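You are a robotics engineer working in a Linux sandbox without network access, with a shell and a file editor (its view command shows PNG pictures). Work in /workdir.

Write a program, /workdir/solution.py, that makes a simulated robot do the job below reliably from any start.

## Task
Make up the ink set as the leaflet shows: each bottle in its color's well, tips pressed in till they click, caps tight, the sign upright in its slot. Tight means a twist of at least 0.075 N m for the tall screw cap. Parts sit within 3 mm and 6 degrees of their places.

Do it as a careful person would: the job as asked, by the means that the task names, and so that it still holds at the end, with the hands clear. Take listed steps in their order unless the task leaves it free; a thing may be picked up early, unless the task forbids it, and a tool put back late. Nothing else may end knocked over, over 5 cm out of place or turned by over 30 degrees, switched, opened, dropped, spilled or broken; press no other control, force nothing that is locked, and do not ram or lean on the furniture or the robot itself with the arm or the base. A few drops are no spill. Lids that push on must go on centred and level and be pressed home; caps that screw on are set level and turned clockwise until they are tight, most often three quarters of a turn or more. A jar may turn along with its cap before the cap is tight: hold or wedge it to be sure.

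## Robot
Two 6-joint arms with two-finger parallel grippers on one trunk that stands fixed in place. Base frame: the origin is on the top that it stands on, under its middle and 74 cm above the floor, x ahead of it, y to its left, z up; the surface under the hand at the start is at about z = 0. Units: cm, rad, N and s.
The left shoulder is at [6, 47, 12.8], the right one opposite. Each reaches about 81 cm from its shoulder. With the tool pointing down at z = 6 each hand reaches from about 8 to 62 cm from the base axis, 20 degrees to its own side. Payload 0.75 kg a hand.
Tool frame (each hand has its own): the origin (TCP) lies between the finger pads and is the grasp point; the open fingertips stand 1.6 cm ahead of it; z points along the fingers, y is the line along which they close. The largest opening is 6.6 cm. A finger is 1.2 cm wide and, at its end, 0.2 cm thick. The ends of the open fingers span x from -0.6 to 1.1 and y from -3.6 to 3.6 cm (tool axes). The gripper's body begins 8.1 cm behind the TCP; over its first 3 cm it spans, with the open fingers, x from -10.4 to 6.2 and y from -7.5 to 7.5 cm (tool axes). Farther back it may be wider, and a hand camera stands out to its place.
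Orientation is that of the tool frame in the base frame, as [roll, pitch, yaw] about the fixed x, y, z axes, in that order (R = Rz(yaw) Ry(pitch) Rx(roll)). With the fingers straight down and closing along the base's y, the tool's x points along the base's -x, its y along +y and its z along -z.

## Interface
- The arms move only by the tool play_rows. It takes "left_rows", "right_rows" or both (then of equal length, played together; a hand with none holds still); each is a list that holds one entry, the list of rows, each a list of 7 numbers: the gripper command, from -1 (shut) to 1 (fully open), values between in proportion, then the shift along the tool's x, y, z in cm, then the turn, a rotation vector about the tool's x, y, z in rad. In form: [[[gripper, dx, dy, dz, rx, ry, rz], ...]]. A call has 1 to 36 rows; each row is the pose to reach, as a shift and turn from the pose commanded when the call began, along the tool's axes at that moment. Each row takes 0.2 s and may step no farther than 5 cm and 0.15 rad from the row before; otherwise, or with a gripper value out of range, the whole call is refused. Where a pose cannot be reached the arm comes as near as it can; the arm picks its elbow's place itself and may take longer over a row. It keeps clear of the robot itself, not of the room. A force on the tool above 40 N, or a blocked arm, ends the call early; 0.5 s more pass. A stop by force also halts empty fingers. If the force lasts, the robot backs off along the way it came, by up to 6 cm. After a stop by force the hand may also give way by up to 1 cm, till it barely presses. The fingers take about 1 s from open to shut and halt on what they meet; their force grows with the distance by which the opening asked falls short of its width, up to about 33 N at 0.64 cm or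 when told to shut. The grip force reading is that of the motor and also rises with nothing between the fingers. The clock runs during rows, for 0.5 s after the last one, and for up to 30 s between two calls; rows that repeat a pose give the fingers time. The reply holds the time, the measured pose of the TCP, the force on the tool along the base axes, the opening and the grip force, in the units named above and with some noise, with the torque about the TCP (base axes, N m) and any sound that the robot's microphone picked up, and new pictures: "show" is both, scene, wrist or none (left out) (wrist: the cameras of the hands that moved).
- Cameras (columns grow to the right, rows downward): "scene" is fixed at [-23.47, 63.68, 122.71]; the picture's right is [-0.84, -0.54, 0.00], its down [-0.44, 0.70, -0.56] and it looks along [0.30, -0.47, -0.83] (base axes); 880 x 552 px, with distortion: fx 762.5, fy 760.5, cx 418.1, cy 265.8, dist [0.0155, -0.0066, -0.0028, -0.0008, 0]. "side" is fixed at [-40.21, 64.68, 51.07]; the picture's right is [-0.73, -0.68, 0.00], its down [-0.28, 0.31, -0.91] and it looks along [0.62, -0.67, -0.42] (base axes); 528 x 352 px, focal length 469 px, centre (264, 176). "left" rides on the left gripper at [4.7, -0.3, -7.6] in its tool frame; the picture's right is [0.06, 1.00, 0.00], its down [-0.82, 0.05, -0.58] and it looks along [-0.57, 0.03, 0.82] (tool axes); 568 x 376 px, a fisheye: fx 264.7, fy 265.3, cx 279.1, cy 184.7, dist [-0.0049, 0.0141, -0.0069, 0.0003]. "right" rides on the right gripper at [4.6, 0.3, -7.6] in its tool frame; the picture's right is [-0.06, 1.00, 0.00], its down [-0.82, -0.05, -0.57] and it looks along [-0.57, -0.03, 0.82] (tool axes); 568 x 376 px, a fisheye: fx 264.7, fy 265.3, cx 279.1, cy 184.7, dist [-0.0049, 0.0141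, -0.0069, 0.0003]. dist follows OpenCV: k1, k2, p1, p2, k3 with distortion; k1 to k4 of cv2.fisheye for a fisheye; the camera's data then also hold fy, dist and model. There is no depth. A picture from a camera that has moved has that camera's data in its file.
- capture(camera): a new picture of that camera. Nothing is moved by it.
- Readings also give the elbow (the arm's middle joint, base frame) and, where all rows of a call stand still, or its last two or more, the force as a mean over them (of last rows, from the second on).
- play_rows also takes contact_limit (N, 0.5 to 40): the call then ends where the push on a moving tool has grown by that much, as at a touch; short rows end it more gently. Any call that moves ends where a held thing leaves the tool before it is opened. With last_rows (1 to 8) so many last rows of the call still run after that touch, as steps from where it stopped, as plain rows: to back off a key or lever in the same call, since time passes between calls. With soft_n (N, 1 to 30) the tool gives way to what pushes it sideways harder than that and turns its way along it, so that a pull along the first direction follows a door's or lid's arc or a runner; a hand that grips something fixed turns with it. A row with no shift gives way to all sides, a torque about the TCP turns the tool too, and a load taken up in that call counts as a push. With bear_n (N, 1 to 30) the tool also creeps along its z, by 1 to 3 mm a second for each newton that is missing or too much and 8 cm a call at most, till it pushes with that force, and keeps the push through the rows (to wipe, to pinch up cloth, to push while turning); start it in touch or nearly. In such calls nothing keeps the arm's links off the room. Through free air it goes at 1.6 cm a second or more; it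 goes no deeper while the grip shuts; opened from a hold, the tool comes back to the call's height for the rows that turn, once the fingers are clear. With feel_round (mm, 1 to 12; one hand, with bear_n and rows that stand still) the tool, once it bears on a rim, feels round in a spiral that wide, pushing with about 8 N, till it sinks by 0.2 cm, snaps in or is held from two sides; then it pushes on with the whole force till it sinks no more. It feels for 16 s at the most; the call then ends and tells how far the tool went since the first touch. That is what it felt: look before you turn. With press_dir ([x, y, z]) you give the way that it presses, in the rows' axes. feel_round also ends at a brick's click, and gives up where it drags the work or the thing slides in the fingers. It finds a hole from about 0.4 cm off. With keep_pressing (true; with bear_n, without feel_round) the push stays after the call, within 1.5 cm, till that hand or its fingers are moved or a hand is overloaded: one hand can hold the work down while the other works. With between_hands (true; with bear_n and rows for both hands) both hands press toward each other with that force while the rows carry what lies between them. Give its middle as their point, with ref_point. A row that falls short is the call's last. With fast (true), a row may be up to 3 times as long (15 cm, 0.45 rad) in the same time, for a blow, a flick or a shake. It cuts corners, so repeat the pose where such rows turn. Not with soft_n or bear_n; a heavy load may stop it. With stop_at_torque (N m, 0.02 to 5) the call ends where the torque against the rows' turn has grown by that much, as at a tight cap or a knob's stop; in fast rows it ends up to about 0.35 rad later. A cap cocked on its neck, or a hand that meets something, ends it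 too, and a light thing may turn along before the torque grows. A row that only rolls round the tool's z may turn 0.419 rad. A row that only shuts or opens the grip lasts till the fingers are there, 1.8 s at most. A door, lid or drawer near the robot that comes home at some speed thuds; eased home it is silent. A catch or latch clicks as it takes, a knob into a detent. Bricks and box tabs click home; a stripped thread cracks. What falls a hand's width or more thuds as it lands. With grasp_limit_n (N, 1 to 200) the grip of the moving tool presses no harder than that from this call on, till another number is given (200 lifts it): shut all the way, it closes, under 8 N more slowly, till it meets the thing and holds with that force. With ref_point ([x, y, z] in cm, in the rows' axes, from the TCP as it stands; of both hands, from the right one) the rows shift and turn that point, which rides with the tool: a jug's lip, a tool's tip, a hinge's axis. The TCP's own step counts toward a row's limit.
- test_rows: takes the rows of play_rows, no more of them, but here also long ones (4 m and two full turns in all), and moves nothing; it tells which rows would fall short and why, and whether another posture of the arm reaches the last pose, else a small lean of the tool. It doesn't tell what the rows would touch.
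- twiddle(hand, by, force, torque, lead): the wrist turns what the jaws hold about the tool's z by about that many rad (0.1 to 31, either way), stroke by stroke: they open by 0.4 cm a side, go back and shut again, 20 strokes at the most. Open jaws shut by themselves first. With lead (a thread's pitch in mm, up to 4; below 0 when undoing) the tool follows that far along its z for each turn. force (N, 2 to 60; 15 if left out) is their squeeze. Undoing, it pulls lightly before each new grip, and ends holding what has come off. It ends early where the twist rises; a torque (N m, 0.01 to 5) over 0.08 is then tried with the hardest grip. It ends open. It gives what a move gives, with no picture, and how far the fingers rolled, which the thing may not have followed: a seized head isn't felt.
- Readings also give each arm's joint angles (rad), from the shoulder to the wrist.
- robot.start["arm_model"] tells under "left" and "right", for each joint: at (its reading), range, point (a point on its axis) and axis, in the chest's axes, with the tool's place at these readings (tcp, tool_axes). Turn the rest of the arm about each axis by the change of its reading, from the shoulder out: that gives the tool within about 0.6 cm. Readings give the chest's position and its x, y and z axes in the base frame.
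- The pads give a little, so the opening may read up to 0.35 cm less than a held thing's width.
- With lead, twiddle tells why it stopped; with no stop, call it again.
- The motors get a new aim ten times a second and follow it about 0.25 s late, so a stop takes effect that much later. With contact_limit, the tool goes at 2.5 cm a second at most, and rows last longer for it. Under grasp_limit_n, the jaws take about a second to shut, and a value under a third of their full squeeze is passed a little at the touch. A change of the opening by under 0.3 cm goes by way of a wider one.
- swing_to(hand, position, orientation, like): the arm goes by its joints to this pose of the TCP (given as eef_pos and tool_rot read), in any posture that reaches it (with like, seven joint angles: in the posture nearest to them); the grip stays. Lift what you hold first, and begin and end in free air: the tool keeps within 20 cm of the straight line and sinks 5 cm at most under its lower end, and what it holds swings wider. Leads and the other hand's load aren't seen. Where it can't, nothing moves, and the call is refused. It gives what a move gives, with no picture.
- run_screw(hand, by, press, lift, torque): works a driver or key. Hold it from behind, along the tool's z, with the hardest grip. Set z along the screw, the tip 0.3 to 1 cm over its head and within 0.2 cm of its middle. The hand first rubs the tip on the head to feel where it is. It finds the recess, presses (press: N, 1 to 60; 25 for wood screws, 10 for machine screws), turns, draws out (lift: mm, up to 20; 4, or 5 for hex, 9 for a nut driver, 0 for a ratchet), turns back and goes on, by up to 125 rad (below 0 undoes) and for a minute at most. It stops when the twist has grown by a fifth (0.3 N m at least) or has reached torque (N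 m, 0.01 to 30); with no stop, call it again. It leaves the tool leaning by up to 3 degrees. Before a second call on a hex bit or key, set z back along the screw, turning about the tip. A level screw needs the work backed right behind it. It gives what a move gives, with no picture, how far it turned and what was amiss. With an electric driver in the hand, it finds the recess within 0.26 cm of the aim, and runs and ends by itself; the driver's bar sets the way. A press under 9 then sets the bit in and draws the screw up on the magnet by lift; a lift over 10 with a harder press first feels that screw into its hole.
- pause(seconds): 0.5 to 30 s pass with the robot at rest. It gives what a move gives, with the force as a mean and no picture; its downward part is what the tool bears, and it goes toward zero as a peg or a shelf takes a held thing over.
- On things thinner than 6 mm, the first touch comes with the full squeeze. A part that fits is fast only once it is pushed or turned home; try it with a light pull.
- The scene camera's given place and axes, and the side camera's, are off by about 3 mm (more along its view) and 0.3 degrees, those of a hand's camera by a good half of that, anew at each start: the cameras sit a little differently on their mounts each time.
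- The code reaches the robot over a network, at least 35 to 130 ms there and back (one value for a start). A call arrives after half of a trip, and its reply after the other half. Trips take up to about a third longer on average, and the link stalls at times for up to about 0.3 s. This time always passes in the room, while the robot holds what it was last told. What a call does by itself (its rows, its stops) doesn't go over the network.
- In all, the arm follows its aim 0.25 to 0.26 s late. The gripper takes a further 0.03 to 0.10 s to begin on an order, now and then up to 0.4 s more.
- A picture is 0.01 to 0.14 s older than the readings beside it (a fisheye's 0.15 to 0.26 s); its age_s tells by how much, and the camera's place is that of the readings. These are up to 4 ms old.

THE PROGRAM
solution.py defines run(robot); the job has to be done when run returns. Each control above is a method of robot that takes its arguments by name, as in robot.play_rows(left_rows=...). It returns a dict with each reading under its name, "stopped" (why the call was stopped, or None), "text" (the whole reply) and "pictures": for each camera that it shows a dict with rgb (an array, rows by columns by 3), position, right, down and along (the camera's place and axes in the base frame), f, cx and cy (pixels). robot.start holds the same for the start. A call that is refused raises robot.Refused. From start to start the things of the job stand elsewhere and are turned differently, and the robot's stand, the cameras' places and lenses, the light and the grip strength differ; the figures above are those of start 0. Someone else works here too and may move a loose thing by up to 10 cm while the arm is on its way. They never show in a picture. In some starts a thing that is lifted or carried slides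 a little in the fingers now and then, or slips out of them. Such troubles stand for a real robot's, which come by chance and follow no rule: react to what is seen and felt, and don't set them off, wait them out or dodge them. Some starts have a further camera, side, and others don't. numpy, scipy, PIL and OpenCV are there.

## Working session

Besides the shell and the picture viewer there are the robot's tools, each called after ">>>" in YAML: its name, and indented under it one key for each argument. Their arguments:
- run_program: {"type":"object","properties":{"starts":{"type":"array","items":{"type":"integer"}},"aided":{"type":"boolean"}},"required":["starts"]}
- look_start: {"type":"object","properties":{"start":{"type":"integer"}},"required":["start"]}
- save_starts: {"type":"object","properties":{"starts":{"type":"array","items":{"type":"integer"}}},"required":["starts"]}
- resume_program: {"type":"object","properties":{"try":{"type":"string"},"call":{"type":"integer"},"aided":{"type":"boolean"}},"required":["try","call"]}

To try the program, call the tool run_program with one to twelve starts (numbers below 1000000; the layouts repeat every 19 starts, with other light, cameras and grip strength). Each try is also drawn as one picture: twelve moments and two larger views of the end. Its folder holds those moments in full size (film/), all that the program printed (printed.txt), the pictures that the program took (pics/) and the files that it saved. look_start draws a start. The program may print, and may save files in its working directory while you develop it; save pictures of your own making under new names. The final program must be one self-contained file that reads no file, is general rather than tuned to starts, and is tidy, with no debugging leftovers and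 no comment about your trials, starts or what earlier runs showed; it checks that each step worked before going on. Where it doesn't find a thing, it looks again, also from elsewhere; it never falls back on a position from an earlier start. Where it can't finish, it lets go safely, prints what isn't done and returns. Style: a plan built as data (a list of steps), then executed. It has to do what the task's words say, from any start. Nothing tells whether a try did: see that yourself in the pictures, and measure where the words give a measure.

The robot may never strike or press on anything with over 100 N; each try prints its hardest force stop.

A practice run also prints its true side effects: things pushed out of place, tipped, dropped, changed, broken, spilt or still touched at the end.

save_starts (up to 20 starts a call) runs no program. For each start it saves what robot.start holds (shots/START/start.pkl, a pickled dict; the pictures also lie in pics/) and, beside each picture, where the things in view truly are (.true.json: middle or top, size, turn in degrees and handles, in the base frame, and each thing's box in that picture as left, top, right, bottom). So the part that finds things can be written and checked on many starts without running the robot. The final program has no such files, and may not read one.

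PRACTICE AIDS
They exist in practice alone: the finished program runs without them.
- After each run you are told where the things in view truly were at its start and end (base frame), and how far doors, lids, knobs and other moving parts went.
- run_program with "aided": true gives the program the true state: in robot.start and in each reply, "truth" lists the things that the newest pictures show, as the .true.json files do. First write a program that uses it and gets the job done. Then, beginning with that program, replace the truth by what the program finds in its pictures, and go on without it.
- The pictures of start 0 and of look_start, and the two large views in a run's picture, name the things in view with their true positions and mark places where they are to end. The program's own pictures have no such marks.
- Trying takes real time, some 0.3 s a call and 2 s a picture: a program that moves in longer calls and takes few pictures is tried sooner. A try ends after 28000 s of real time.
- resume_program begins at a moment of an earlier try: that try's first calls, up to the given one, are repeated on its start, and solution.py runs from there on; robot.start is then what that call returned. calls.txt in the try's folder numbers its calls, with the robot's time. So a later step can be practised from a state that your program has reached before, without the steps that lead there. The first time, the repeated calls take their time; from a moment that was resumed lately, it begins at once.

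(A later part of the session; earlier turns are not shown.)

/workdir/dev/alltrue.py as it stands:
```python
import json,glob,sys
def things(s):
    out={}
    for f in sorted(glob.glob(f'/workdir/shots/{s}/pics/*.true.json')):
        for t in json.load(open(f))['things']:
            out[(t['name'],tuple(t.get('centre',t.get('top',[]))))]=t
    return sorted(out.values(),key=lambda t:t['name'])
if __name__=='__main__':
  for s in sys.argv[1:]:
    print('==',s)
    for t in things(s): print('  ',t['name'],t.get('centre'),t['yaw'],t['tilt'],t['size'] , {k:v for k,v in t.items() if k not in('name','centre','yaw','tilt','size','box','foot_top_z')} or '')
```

View /workdir/view/scenes0.jpg

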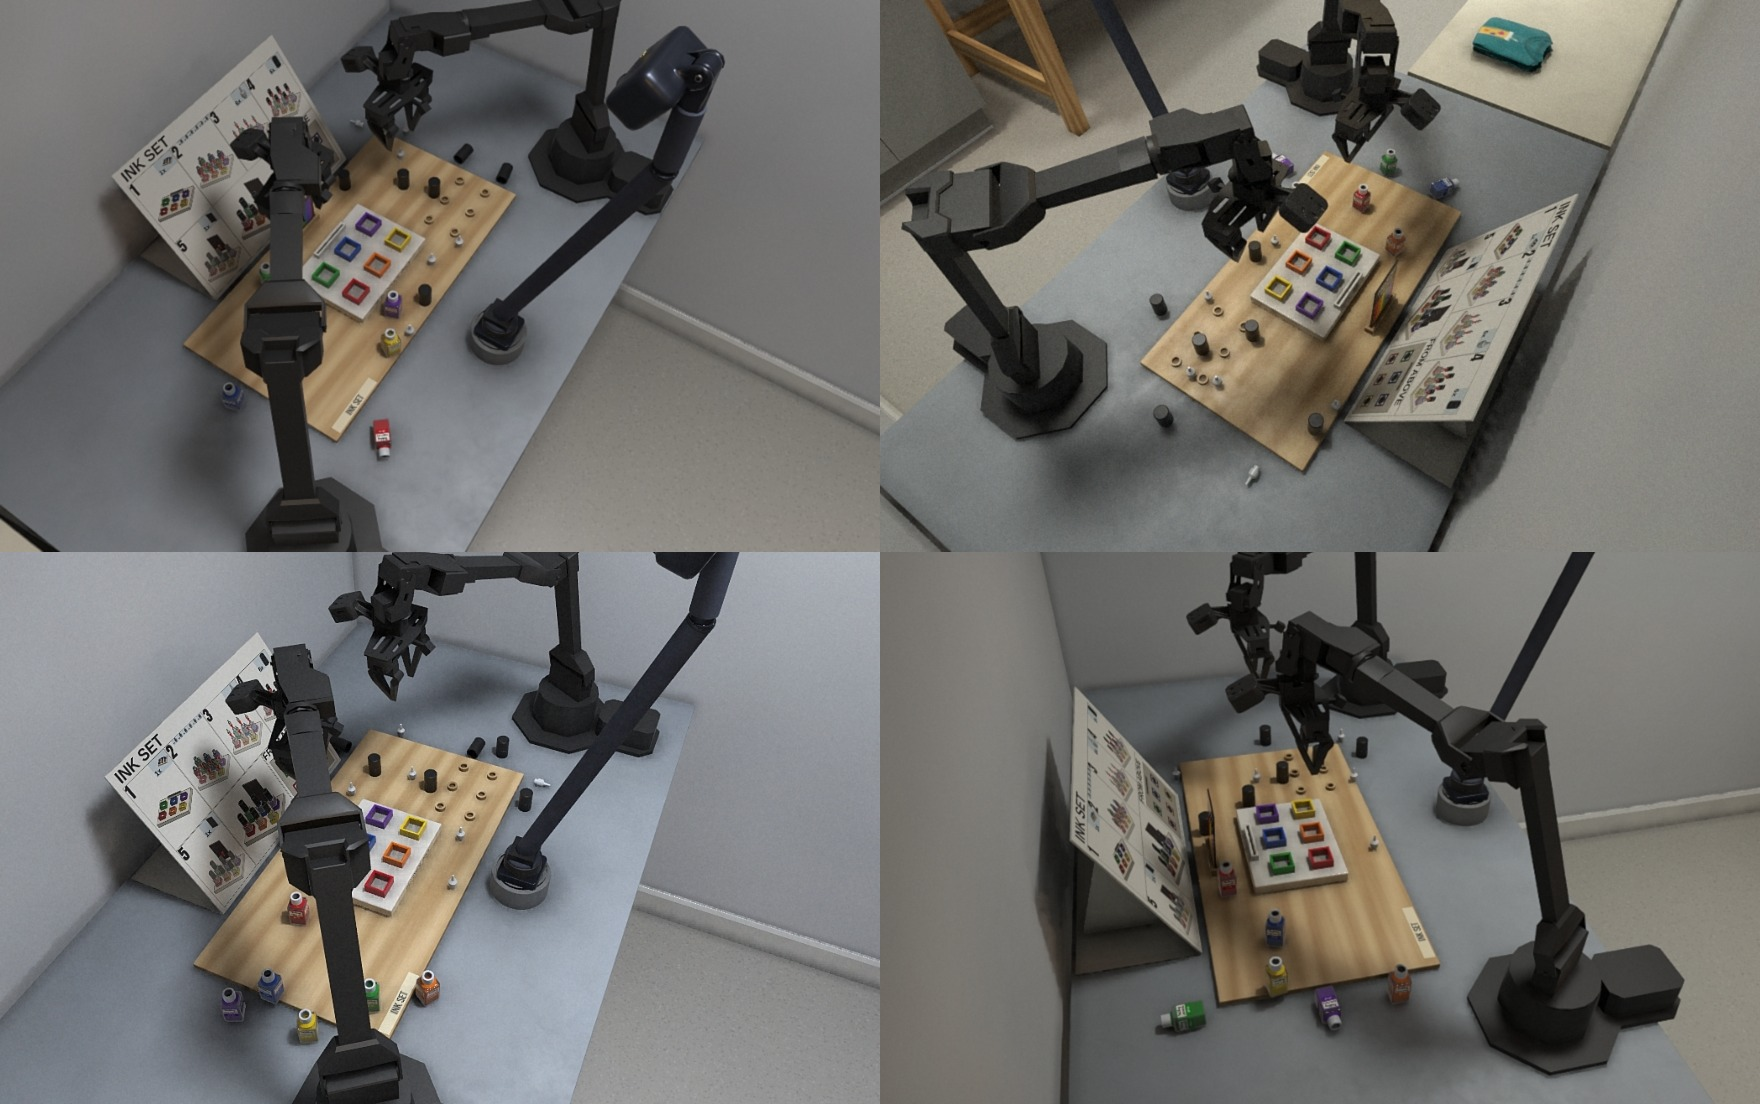

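View /workdir/view/scenes4.jpg

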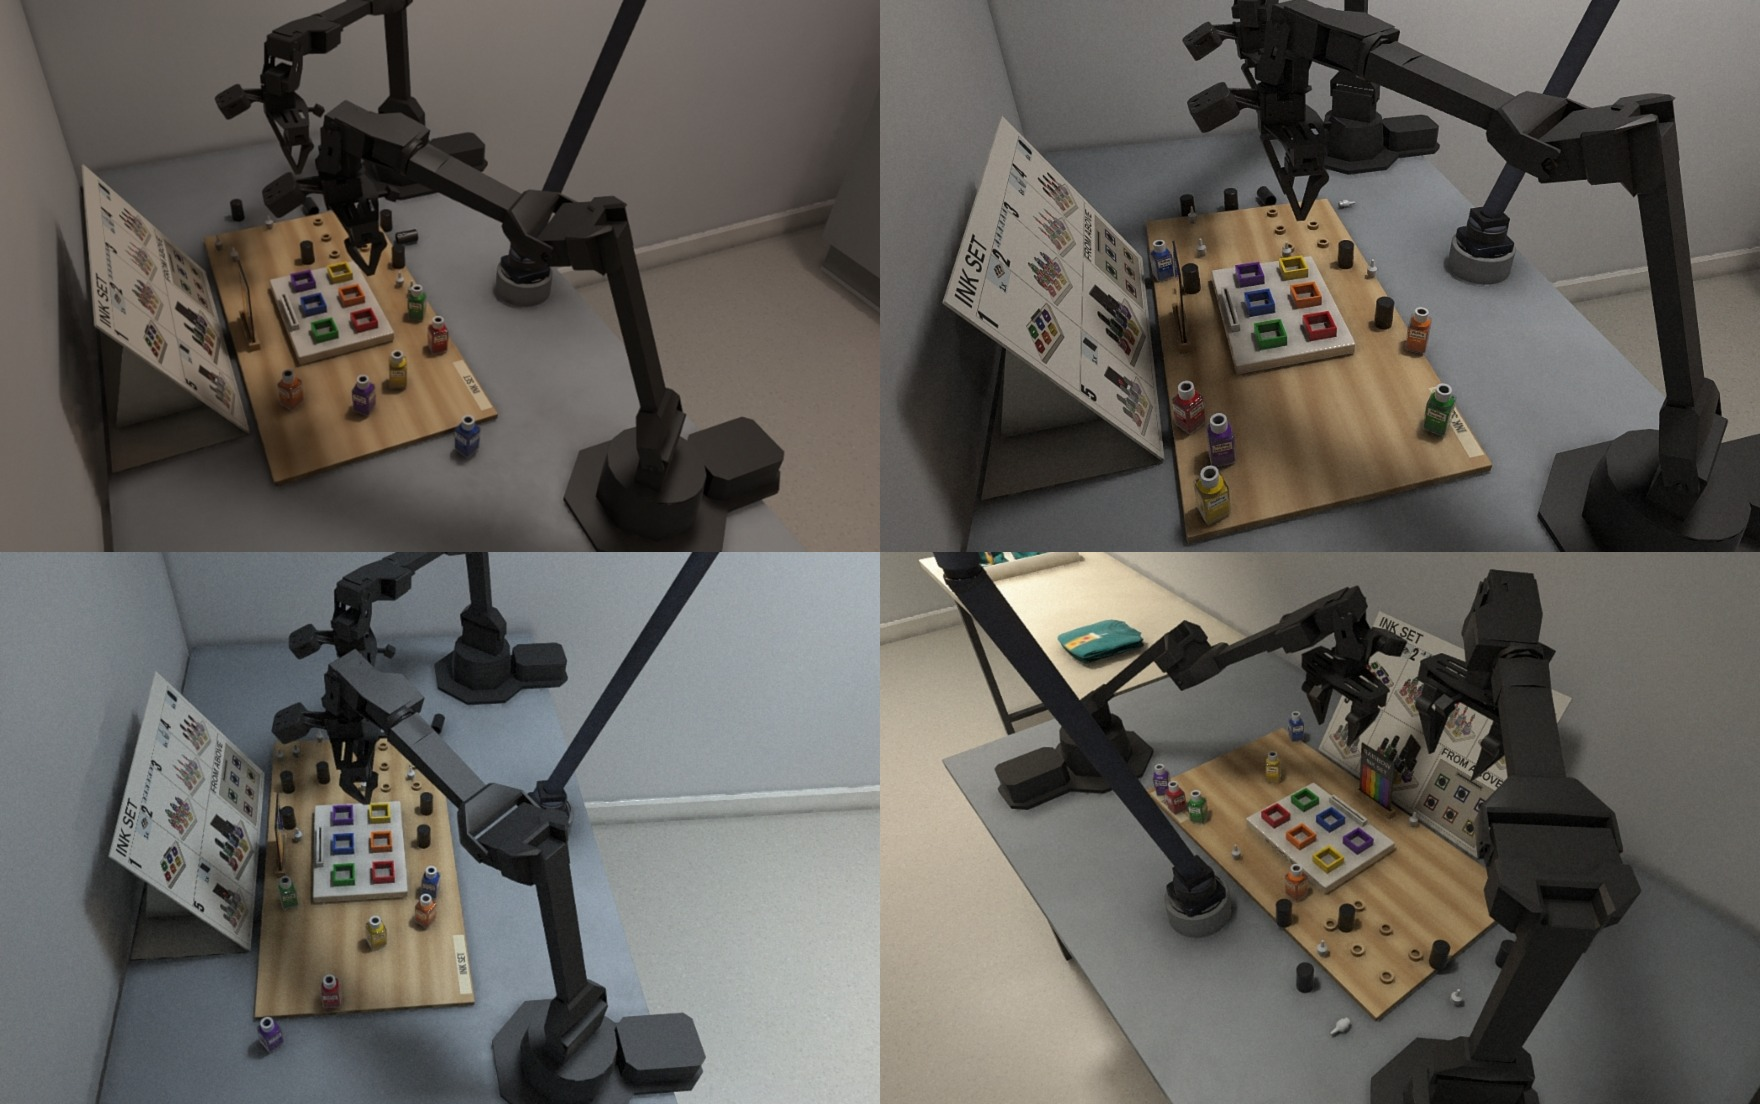

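View /workdir/view/scenes8.jpg

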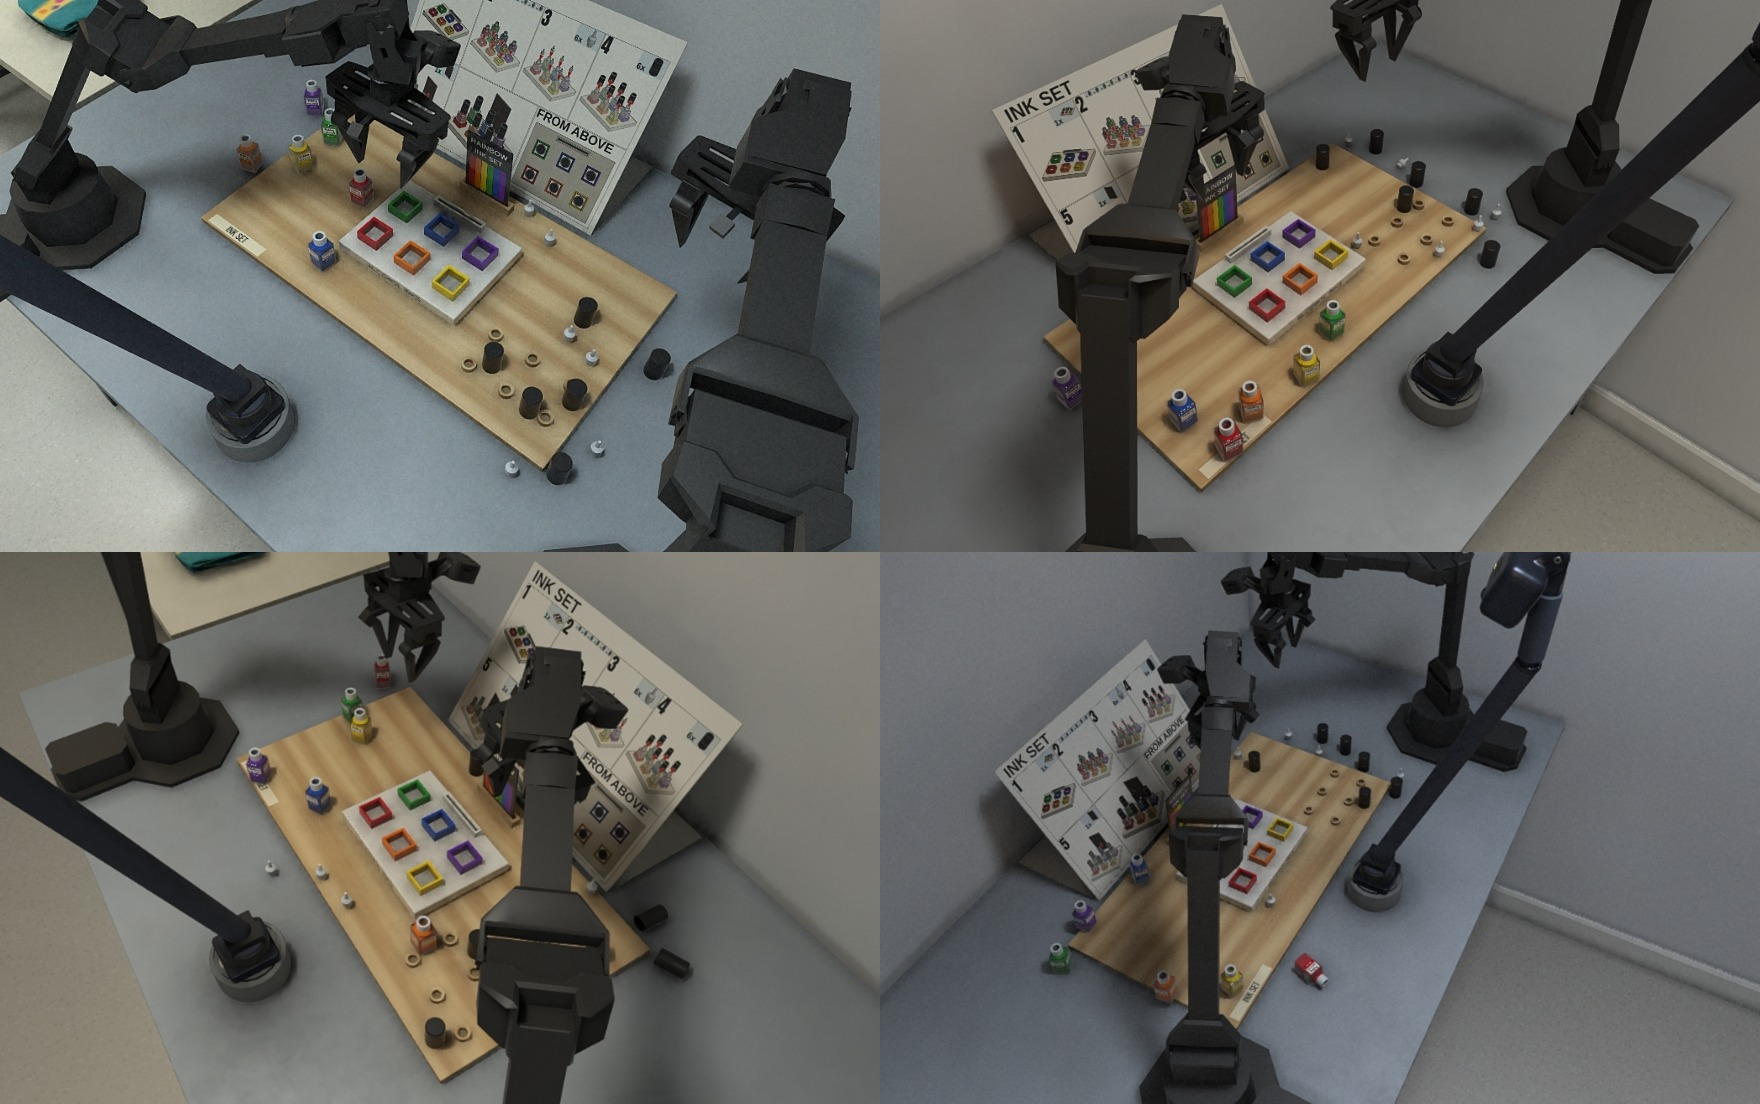

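View /workdir/view/scenes12.jpg

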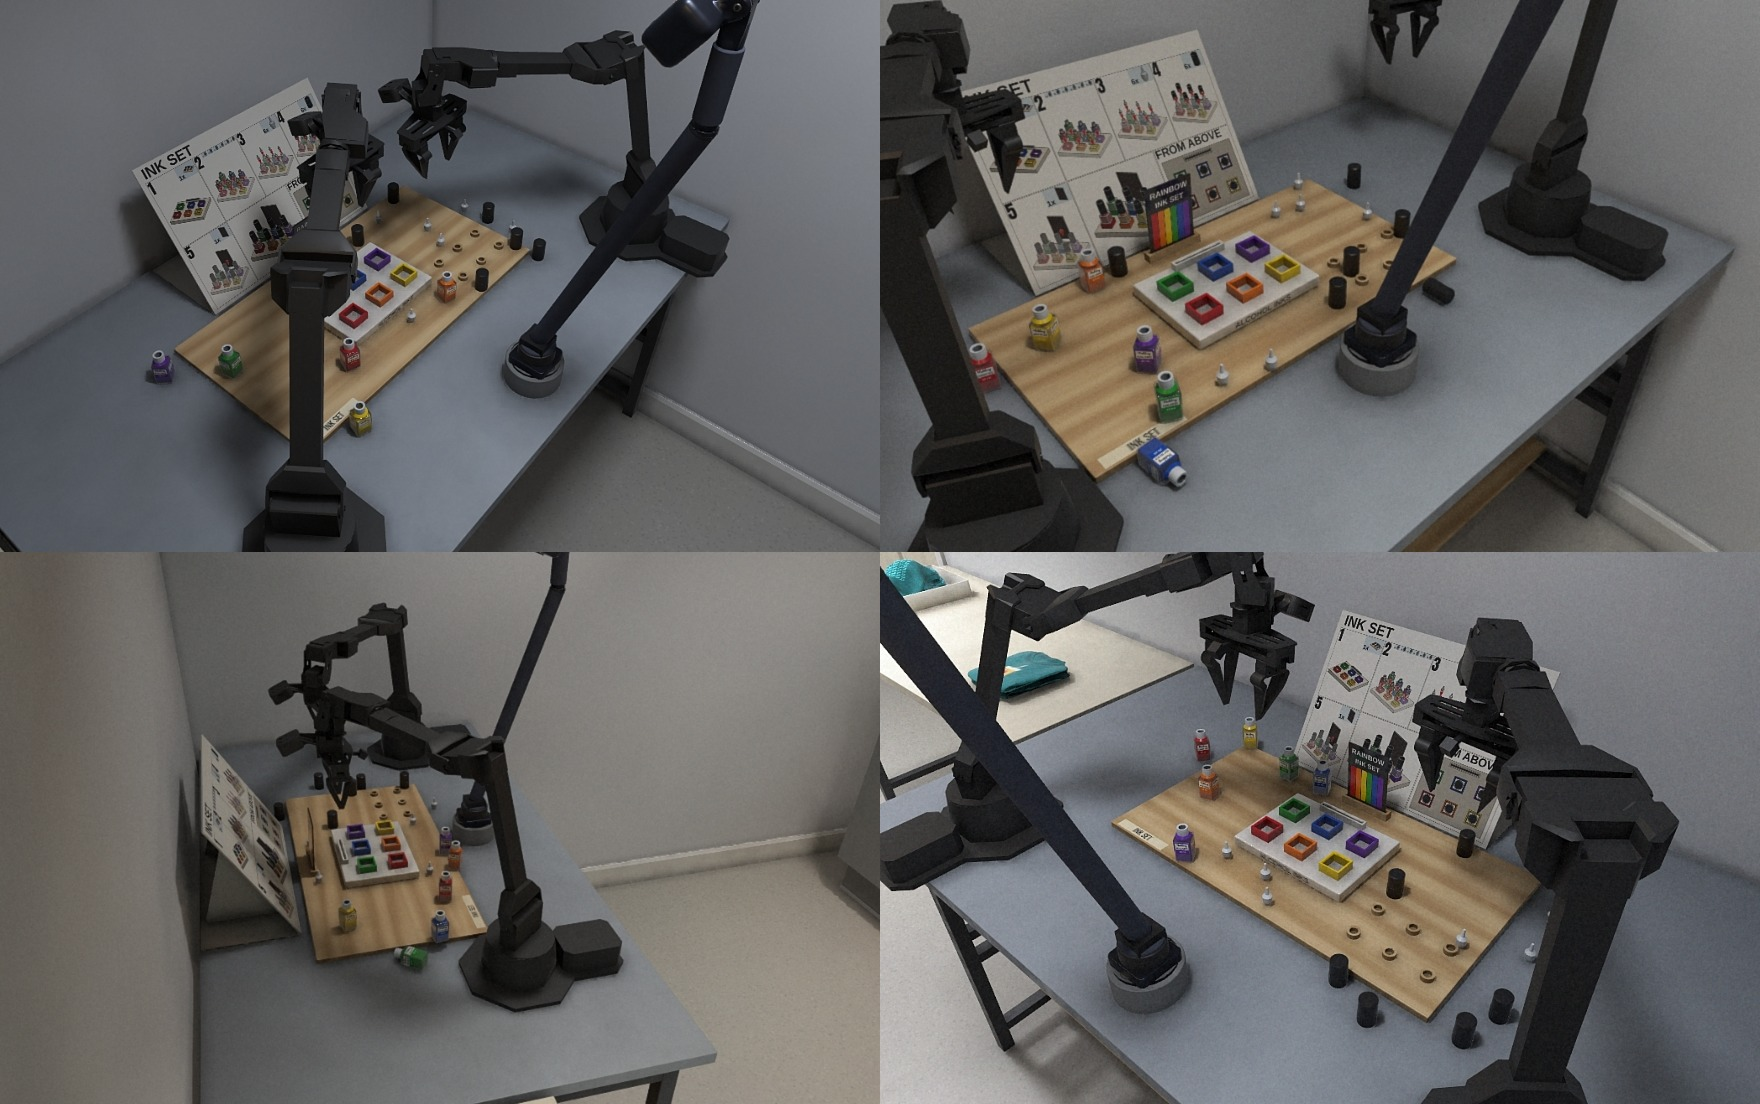

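View /workdir/view/scenes16.jpg

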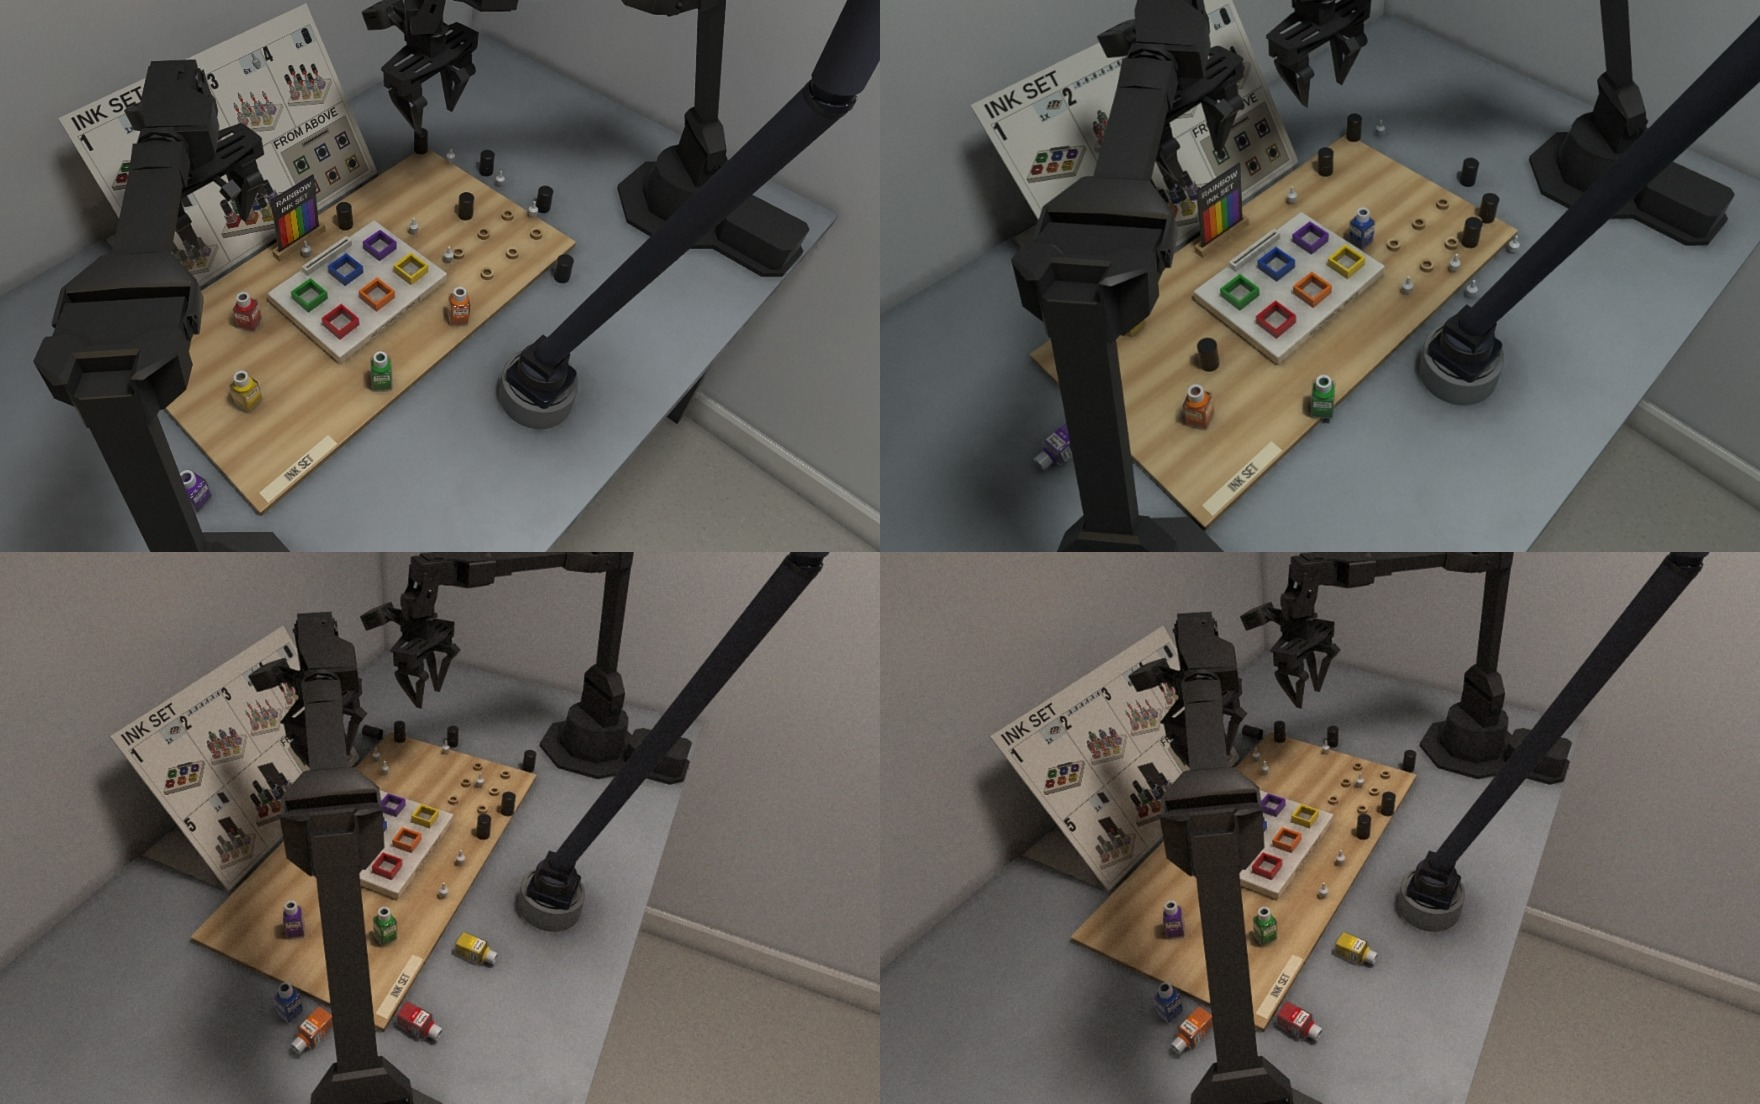

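```bash
cd /workdir; python3 -c "
import cv2,numpy as np
a=cv2.imread('shots/13/pics/000_scene.png')[20:320,60:420]
b=cv2.imread('shots/8/pics/000_scene.png')[0:300,330:690]
cv2.imwrite('view/a.jpg',cv2.resize(np.hstack([a,b]),None,fx=2.5,fy=2.5,interpolation=cv2.INTER_CUBIC),[1,92])
"
cd dev; python3 -c "
from alltrue import *
import pickle,numpy as np
for s in range(19):
    T=things(s)
    st=pickle.load(open(f'../shots/{s}/start.pkl','rb'))
    sg=[t for t in T if 'sign' in t['name']]
    print(s,list(st['pictures']),sg[0]['centre'] if sg else None,sg[0]['yaw'] if sg else None, 'n',[sum(k in t['name'] for t in T) for k in ('bottle','tip','cap')], st['left_eef_pos'],st['right_eef_pos'])
    print('    lying',[(t['name'].split()[-1],t['centre'][:2],t['yaw']) for t in T if t['tilt']>10], set(t['name'] for t in T if not any(k in t['name'] for k in ('bottle','tip','cap','sign'))))
"
```

```text
0 ['scene', 'right', 'left', 'side'] [43.7, 0.0, 7.5] -90.0 n [6, 5, 4] [34.31, 8.97, 22.98] [31.46, -16.33, 23.1]
    lying [('tip', [52.4, -30.7], -84.0), ('bottle', [6.7, 27.1], -142.0), ('cap', [27.8, -35.3], 179.0), ('cap', [17.8, -35.1], 11.0)] set()
1 ['scene', 'right', 'left', 'side'] [48.7, -5.0, 7.5] -90.0 n [6, 5, 4] [33.76, 10.87, 22.98] [30.47, -18.0, 25.79]
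    lying [('tip', [45.7, -41.2], -180.0), ('bottle', [46.0, 30.8], 174.0), ('bottle', [12.0, 17.2], 73.0)] set()
2 ['scene', 'right', 'left', 'side'] [38.7, 5.0, 7.5] -90.0 n [6, 5, 4] [34.49, 8.41, 22.97] [26.88, -10.89, 28.71]
    lying [('tip', [4.0, -25.7], 91.0), ('cap', [19.5, -29.8], -2.0), ('cap', [45.5, -19.6], 80.0)] set()
3 ['scene', 'right', 'left', 'side'] [48.7, 5.0, 7.5] -90.0 n [6, 5, 4] [33.36, 12.06, 26.18] [36.19, -21.02, 23.11]
    lying [('bottle', [57.3, 38.1], 3.0), ('bottle', [36.7, 41.2], -177.0)] set()
4 ['scene', 'right', 'left', 'side'] [48.7, -5.0, 7.5] -90.0 n [6, 5, 4] [33.58, 11.29, 25.29] [35.08, -22.74, 23.13]
    lying [('cap', [14.4, -21.9], -89.0)] set()
5 ['scene', 'right', 'left', 'side'] [48.7, 5.0, 7.5] -90.0 n [6, 5, 4] [34.19, 9.39, 22.99] [31.02, -17.18, 23.08]
    lying [('tip', [14.7, -24.2], -89.0)] set()
6 ['scene', 'right', 'left', 'side'] [48.7, 5.0, 7.5] -90.0 n [6, 5, 4] [33.11, 12.7, 27.76] [32.52, -14.0, 22.98]
    lying [('cap', [17.5, -29.7], 163.0)] set()
7 ['scene', 'right', 'left', 'side'] [38.7, 0.0, 7.5] -90.0 n [6, 5, 4] [29.03, 0.24, 22.91] [27.1, -22.9, 31.77]
    lying [('tip', [3.5, -29.1], 16.0)] set()
8 ['scene', 'right', 'left', 'side'] [48.7, 0.0, 7.5] -90.0 n [6, 5, 4] [28.92, 1.85, 22.85] [38.46, -35.46, 26.55]
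    lying [] set()
9 ['scene', 'right', 'left', 'side'] [43.7, 0.0, 7.5] -90.0 n [6, 5, 4] [34.67, 7.3, 22.93] [29.77, -19.28, 30.59]
    lying [('tip', [34.0, -36.2], 2.0)] set()
10 ['scene', 'right', 'left', 'side'] [43.7, 5.0, 7.5] -90.0 n [6, 5, 4] [36.46, 20.56, 23.14] [34.25, -9.09, 22.9]
    lying [('cap', [47.9, -29.6], -157.0), ('cap', [50.5, -22.8], -94.0)] set()
11 ['scene', 'right', 'left', 'side'] [38.7, 5.0, 7.5] -90.0 n [6, 5, 4] [28.77, 3.88, 27.38] [29.35, -19.85, 31.35]
    lying [('bottle', [2.1, 21.5], -108.0)] set()
12 ['scene', 'right', 'left', 'side'] [48.7, 5.0, 7.5] -90.0 n [6, 5, 4] [34.42, 8.6, 25.69] [32.86, -13.26, 23.04]
    lying [] set()
13 ['scene', 'right', 'left', 'side'] [38.7, 5.0, 7.5] -90.0 n [6, 5, 4] [37.37, 32.2, 23.08] [39.63, -47.05, 20.48]
    lying [('bottle', [4.5, 29.9], -175.0), ('cap', [4.5, -17.7], -90.0)] set()
14 ['scene', 'right', 'left', 'side'] [38.7, 5.0, 7.5] -90.0 n [6, 5, 4] [32.8, 13.46, 23.01] [31.96, -15.23, 23.14]
    lying [('bottle', [24.8, 40.1], -38.0)] set()
15 ['scene', 'right', 'left', 'side'] [48.7, 0.0, 7.5] -90.0 n [6, 4, 5] [28.19, 6.96, 27.55] [34.89, -23.09, 23.15]
    lying [] set()
16 ['scene', 'right', 'left', 'side'] [43.7, 5.0, 7.5] -90.0 n [6, 5, 4] [36.14, 21.15, 23.03] [32.87, -13.31, 23.05]
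    lying [] set()
17 ['scene', 'right', 'left', 'side'] [38.7, 5.0, 7.5] -90.0 n [6, 5, 4] [33.05, 13.0, 25.46] [33.77, -10.58, 22.98]
    lying [('bottle', [27.7, 41.5], -176.0)] set()
18 ['scene', 'right', 'left', 'side'] [43.7, 0.0, 7.5] -90.0 n [6, 5, 4] [34.83, 6.63, 22.94] [31.12, -16.91, 23.08]
    lying [('bottle', [21.3, 36.3], -99.0), ('bottle', [9.0, 28.6], 170.0), ('bottle', [6.9, 14.1], -3.0), ('cap', [50.3, -29.6], 90.0)] set()
```

View /workdir/view/a.jpg

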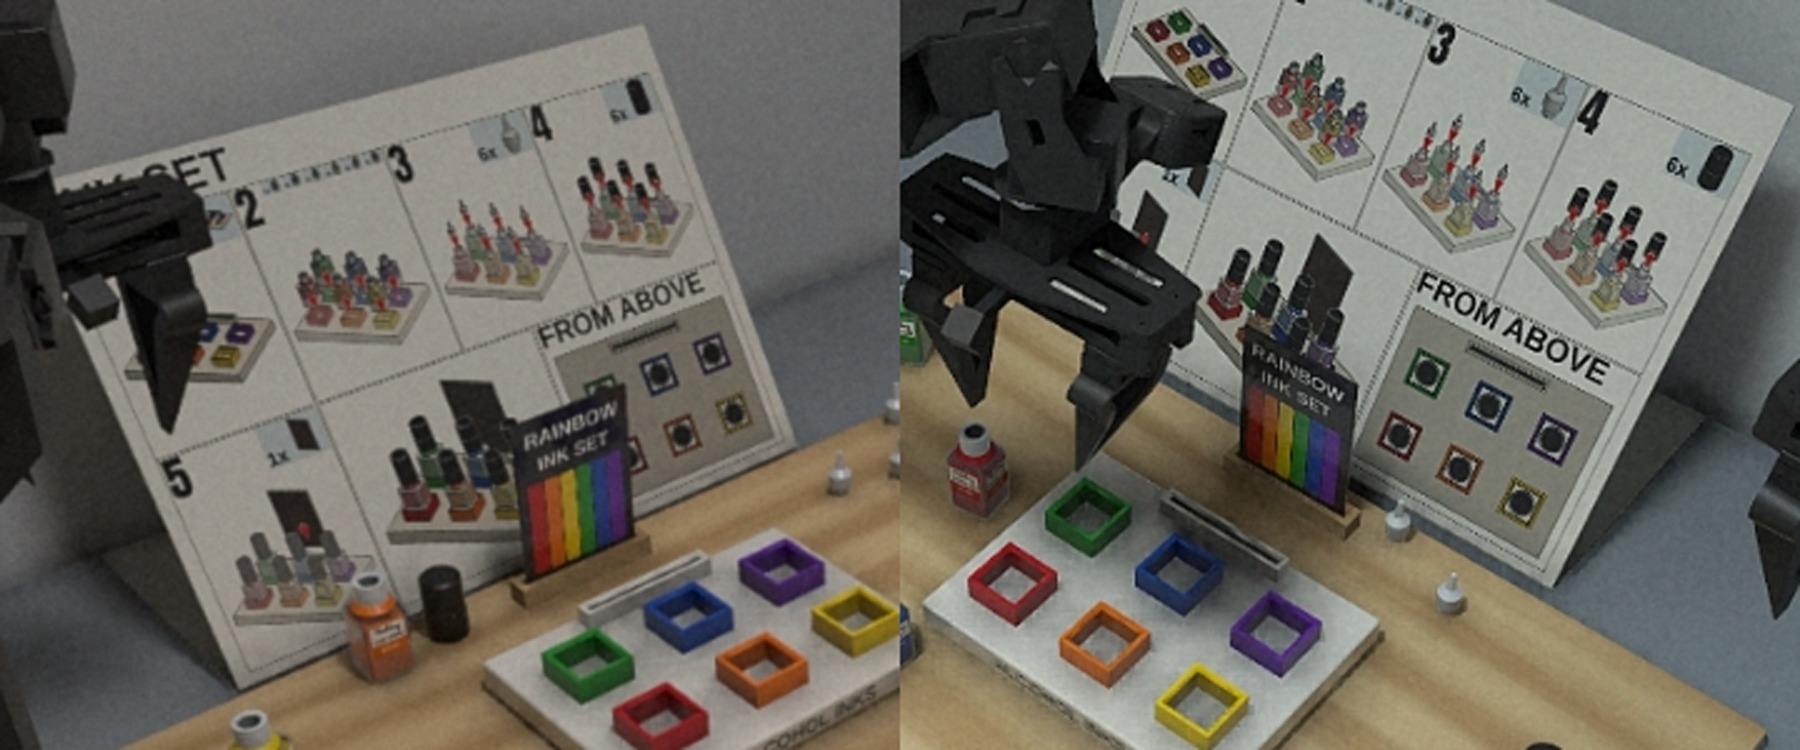

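>>> look_start:
  start: 8

```text
t: 0.0
left_eef_pos: [28.92, 1.85, 22.85]
left_tool_rot: [3.129, -0.009, 3.14]
left_wrist_force: [-0.2, 0.9, -0.3]
left_wrist_torque: [0.0, -0.05, 0.01]
left_opening: 6.59
left_gripper_force: 0.1
left_joint angles: [1.1, 0.625, 0.0, 0.635, 0.002, 1.897, 1.098]
left_elbow: [16.11, 27.11, 33.71]
right_eef_pos: [38.46, -35.46, 26.55]
right_tool_rot: [-3.136, -0.007, -3.14]
right_wrist_force: [0.0, 0.1, -0.1]
right_wrist_torque: [-0.01, 0.0, 0.0]
right_opening: 6.59
right_gripper_force: 0.0
right_joint angles: [0.342, -0.037, 0.0, 1.491, -0.002, 1.698, 0.34]
right_elbow: [10.61, -45.39, 43.0]
chest position: [-0.0, 0.0, 12.81]
chest axes: [[1.0, 0.0, 0.0], [0.0, 1.0, 0.0], [0.0, 0.0, 1.0]]
pictures: runs/002_start8/pics/000_scene.png, runs/002_start8/pics/000_right.png, runs/002_start8/pics/000_left.png, runs/002_start8/pics/000_side.png
```

View /workdir/runs/002_start8/pics/000_scene.png

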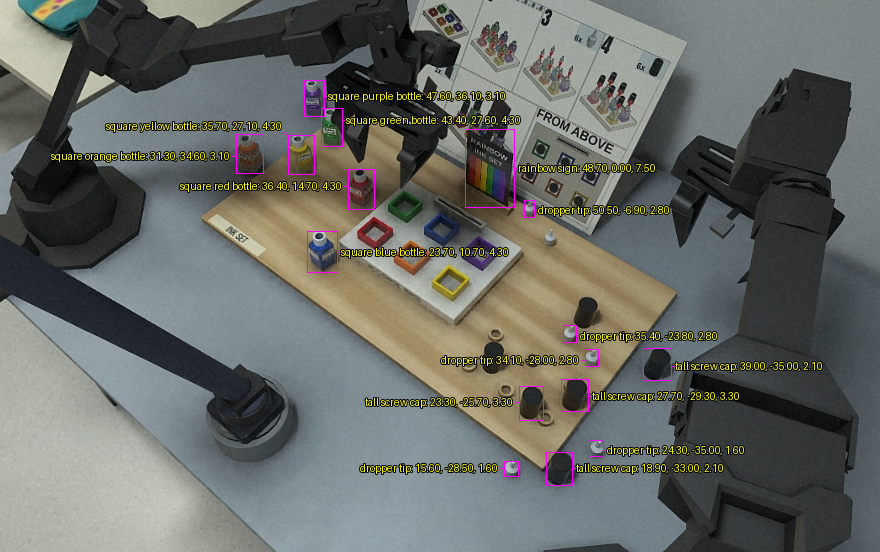

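```bash
cd /workdir; cat > solution.py <<'E'
import os, sys, time, pickle
import numpy as np
from scipy.spatial.transform import Rotation as Rot
def Rd(yaw=0,pitch=0):
    return Rot.from_euler('z',yaw).as_matrix()@Rot.from_euler('y',pitch).as_matrix()@np.diag([-1.,1,-1])
class Arm:
    def __init__(s,robot,h):
        s.r=robot;s.h=h;s.p=np.array(robot.start[h+'_eef_pos']);s.R=Rd();s.g=1
    def go(s,p,R,hold=1,**kw):
        d=s.R.T@(np.array(p)-s.p); w=Rot.from_matrix(s.R.T@R).as_rotvec()
        n=int(max(1,np.ceil(np.linalg.norm(d)/3),np.ceil(np.linalg.norm(w)/.14)))
        rows=[[s.g,*(d*i/n),*(w*i/n)] for i in list(range(1,n+1))+[n]*hold]
        t=time.time()
        o=s.r.play_rows(**{s.h+'_rows':[[[float(x) for x in r] for r in rows]]},**kw)
        s.p=np.array(p,float);s.R=R
        Rm=Rot.from_euler('xyz',o[s.h+'_tool_rot']).as_matrix()
        print(s.h,'cmd',np.round(p,2),'err',np.round(o[s.h+'_eef_pos']-s.p,2),np.round(np.degrees(Rot.from_matrix(Rm@R.T).as_rotvec()),2),'F',o[s.h+'_wrist_force'],'t',o['t'],'real %.1f'%(time.time()-t),o['stopped'])
        LOG.append((s.h,s.p,s.R,o))
        return o
LOG=[]
def run(robot):
    print(os.getcwd(),os.listdir('.'),os.cpu_count(),os.path.exists('/workdir/dev'))
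    L=Arm(robot,'left');R=Arm(robot,'right')
    o=L.go([35,0,20],Rd(),show='wrist');print(o['text'])
    L.go([33,0,13],Rd(),show='wrist')
    L.go([31,6,9],Rd(),show='wrist')
    L.go([37,0,16],Rd(-1.2),show='wrist')
    L.go([37,0,10],Rd(-1.57),show='wrist')
    for i in range(1,9): L.go([37+.1*i,0,10],Rd(-1.57))
    for i in range(7,-1,-1): L.go([37+.1*i,0,10],Rd(-1.57))
    for i in range(1,9): L.go([37,.1*i,10],Rd(-1.57))
    for i in range(7,-1,-1): L.go([37,.1*i,10],Rd(-1.57))
    for i in range(1,9): L.go([37,0,10+.1*i],Rd(-1.57))
    for i in range(7,-1,-1): L.go([37,0,10+.1*i],Rd(-1.57))
    L.go([30,5,16],Rd(-.7))
    L.go([23.7,10.7,11],Rd(-.7),show='wrist')
    L.g=0
    L.go([23.7,10.7,11],Rd(-.7),hold=4,show='wrist')
    L.g=-1
    o=L.go([23.7,10.7,11],Rd(-.7),hold=4,show='wrist');print(o['text'])
    L.g=1
    L.go([25,20,22],Rd(-.7),show='wrist')
    R.go([34.1,-28,14],Rd(.6),show='wrist')
    R.go([34.1,-28,8.5],Rd(.6),show='wrist')
    R.go([39,-35,8.5],Rd(.6),show='wrist')
    R.go([39,-35,20],Rd(.6),show='both')
    o=robot.test_rows(left_rows=[[[1,0,0,0,0,0,0],[1,-50,0,0,0,0,0]]]);print(o)
    t=time.time();o=robot.capture(camera='side');print(o['text'],o.keys(),time.time()-t)
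    pickle.dump(LOG,open('log.pkl','wb'))
E
```

```text
(no output)
```

>>> run_program:
  starts: [8]
  aided: true

```text
start 8: the program ran to its end; ended at 71 s after 64 calls; force stops 0; side effects: none; picture: runs/003_start8/film.png
truly, at the start (base frame, cm): square red bottle middle [36.4, 14.7, 4.3], turned 8.0 degrees; square orange bottle middle [31.3, 34.6, 3.1], turned 18.0 degrees; square yellow bottle middle [35.7, 27.1, 4.3], turned 73.0 degrees; square green bottle middle [43.4, 27.6, 4.3], turned -150.0 degrees; square blue bottle middle [23.7, 10.7, 4.3], turned -5.0 degrees; square purple bottle middle [47.6, 36.1, 3.1], turned 37.0 degrees; rainbow sign middle [48.7, 0.0, 7.5], turned -90.0 degrees; dropper tip middle [50.5, -6.9, 2.8], turned -164.0 degrees; tall screw cap middle [27.7, -29.3, 3.3], turned 54.0 degrees; dropper tip middle [15.6, -28.5, 1.6], turned -177.0 degrees; tall screw cap middle [39.0, -35.0, 2.1], turned -179.0 degrees; dropper tip middle [34.1, -28.0, 2.8], turned -109.0 degrees; tall screw cap middle [23.3, -25.7, 3.3], turned 6.0 degrees; dropper tip middle [24.3, -35.0, 1.6], turned 149.0 degrees; tall screw cap middle [18.9, -33.0, 2.1], turned -71.0 degrees; dropper tip middle [35.4, -23.8, 2.8], turned 131.0 degrees
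truly, at the end (base frame, cm): square red bottle middle [36.4, 14.7, 4.3], turned 8.0 degrees; square orange bottle middle [31.3, 34.6, 3.1], turned 18.0 degrees; square yellow bottle middle [35.7, 27.1, 4.3], turned 73.0 degrees; square green bottle middle [43.4, 27.6, 4.3], turned -150.0 degrees; square blue bottle middle [23.7, 10.7, 4.3], turned -5.0 degrees; square purple bottle middle [47.6, 36.1, 3.1], turned 37.0 degrees; rainbow sign middle [48.7, 0.0, 7.5], turned -90.0 degrees; dropper tip middle [50.5, -6.9, 2.8], turned -164.0 degrees; tall screw cap middle [27.7, -29.3, 3.3], turned 54.0 degrees; dropper tip middle [15.6, -28.5, 1.6], turned -177.0 degrees; tall screw cap middle [39.0, -35.0, 2.1], turned -179.0 degrees; dropper tip middle [34.1, -28.0, 2.8], turned -109.0 degrees; tall screw cap middle [23.3, -25.7, 3.3], turned 6.0 degrees; dropper tip middle [24.3, -35.0, 1.6], turned 149.0 degrees; tall screw cap middle [18.9, -33.0, 2.1], turned -71.0 degrees; dropper tip middle [35.4, -23.8, 2.8], turned 131.0 degrees
retched; short by 28.3 cm and 0.0 rad; no clear posture reaches the last pose from here)', 'left hand would fall short': 'row 2 (row 2: the arm is stretched; short by 28.3 cm and 0.0 rad; no clear posture reaches the last pose from here)', 'truth': [{'name': 'square red bottle', 'centre': [36.4, 14.7, 4.3], 'size': [2.8, 2.8, 6.2], 'yaw': 8.0, 'tilt': 0, 'foot_top_z': [1.2, 7.4]}, {'name': 'square orange bottle', 'centre': [31.3, 34.6, 3.1], 'size': [2.8, 2.8, 6.2], 'yaw': 18.0, 'tilt': 0, 'foot_top_z': [0.0, 6.2]}, {'name': 'square yellow bottle', 'centre': [35.7, 27.1, 4.3], 'size': [2.8, 2.8, 6.2], 'yaw': 73.0, 'tilt': 0, 'foot_top_z': [1.2, 7.4]}, {'name': 'square green bottle', 'centre': [43.4, 27.6, 4.3], 'size': [2.8, 2.8, 6.2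], 'yaw': -150.0, 'tilt': 0, 'foot_top_z': [1.2, 7.4]}, {'name': 'square blue bottle', 'centre': [23.7, 10.7, 4.3], 'size': [2.8, 2.8, 6.2], 'yaw': -5.0, 'tilt': 0, 'foot_top_z': [1.2, 7.4]}, {'name': 'square purple bottle', 'centre': [47.6, 36.1, 3.1], 'size': [2.8, 2.8, 6.2], 'yaw': 37.0, 'tilt': 0, 'foot_top_z': [0.0, 6.2]}, {'name': 'rainbow sign', 'centre': [48.7, 0.0, 7.5], 'size': [8.0, 0.3, 12.5], 'yaw': -90.0, 'tilt': 3, 'foot_top_z': [1.2, 13.7]}, {'name': 'dropper tip', 'centre': [50.5, -6.9, 2.8], 'size': [1.5, 1.5, 3.2], 'yaw': -164.0, 'tilt': 0, 'foot_top_z': [1.2, 4.4]}, {'name': 'tall screw cap', 'centre': [27.7, -29.3, 3.3], 'size': [2.5, 2.5, 4.2], 'yaw': 54.0, 'tilt': 0, 'foot_top_z': [1.2, 5.4]}, {'name': 'dropper tip', 'centre': [15.6, -28.5, 1.6], 'size': [1.5, 1.5, 3.2], 'yaw': -177.0, 'tilt': 0, 'foot_top_z': [0.0, 3.2]}, {'name': 'tall screw cap', 'centre': [39.0, -35.0, 2.1], 'size': [2.5, 2.5, 4.2], 'yaw': -179.0, 'tilt': 0, 'foot_top_z': [0.0, 4.2]}, {'name': 'dropper tip', 'centre': [34.1, -28.0, 2.8], 'size': [1.5, 1.5, 3.2], 'yaw': -109.0, 'tilt': 0, 'foot_top_z': [1.2, 4.4]}, {'name': 'tall screw cap', 'centre': [23.3, -25.7, 3.3], 'size': [2.5, 2.5, 4.2], 'yaw': 6.0, 'tilt': 0, 'foot_top_z': [1.2, 5.4]}, {'name': 'dropper tip', 'centre': [24.3, -35.0, 1.6], 'size': [1.5, 1.5, 3.2], 'yaw': 149.0, 'tilt': 0, 'foot_top_z': [0.0, 3.2]}, {'name': 'tall screw cap', 'centre': [18.9, -33.0, 2.1], 'size': [2.5, 2.5, 4.2], 'yaw': -71.0, 'tilt': 0, 'foot_top_z': [0.0, 4.2]}, {'name': 'dropper tip', 'centre': [35.4, -23.8, 2.8], 'size': [1.5, 1.5, 3.2], 'yaw': 131.0, 'tilt': 0, 'foot_top_z': [1.2, 4.4]}], 'pictures': {}}
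taken dict_keys(['stopped', 'text', 'taken', 'truth', 'pictures']) 0.35926008224487305
```

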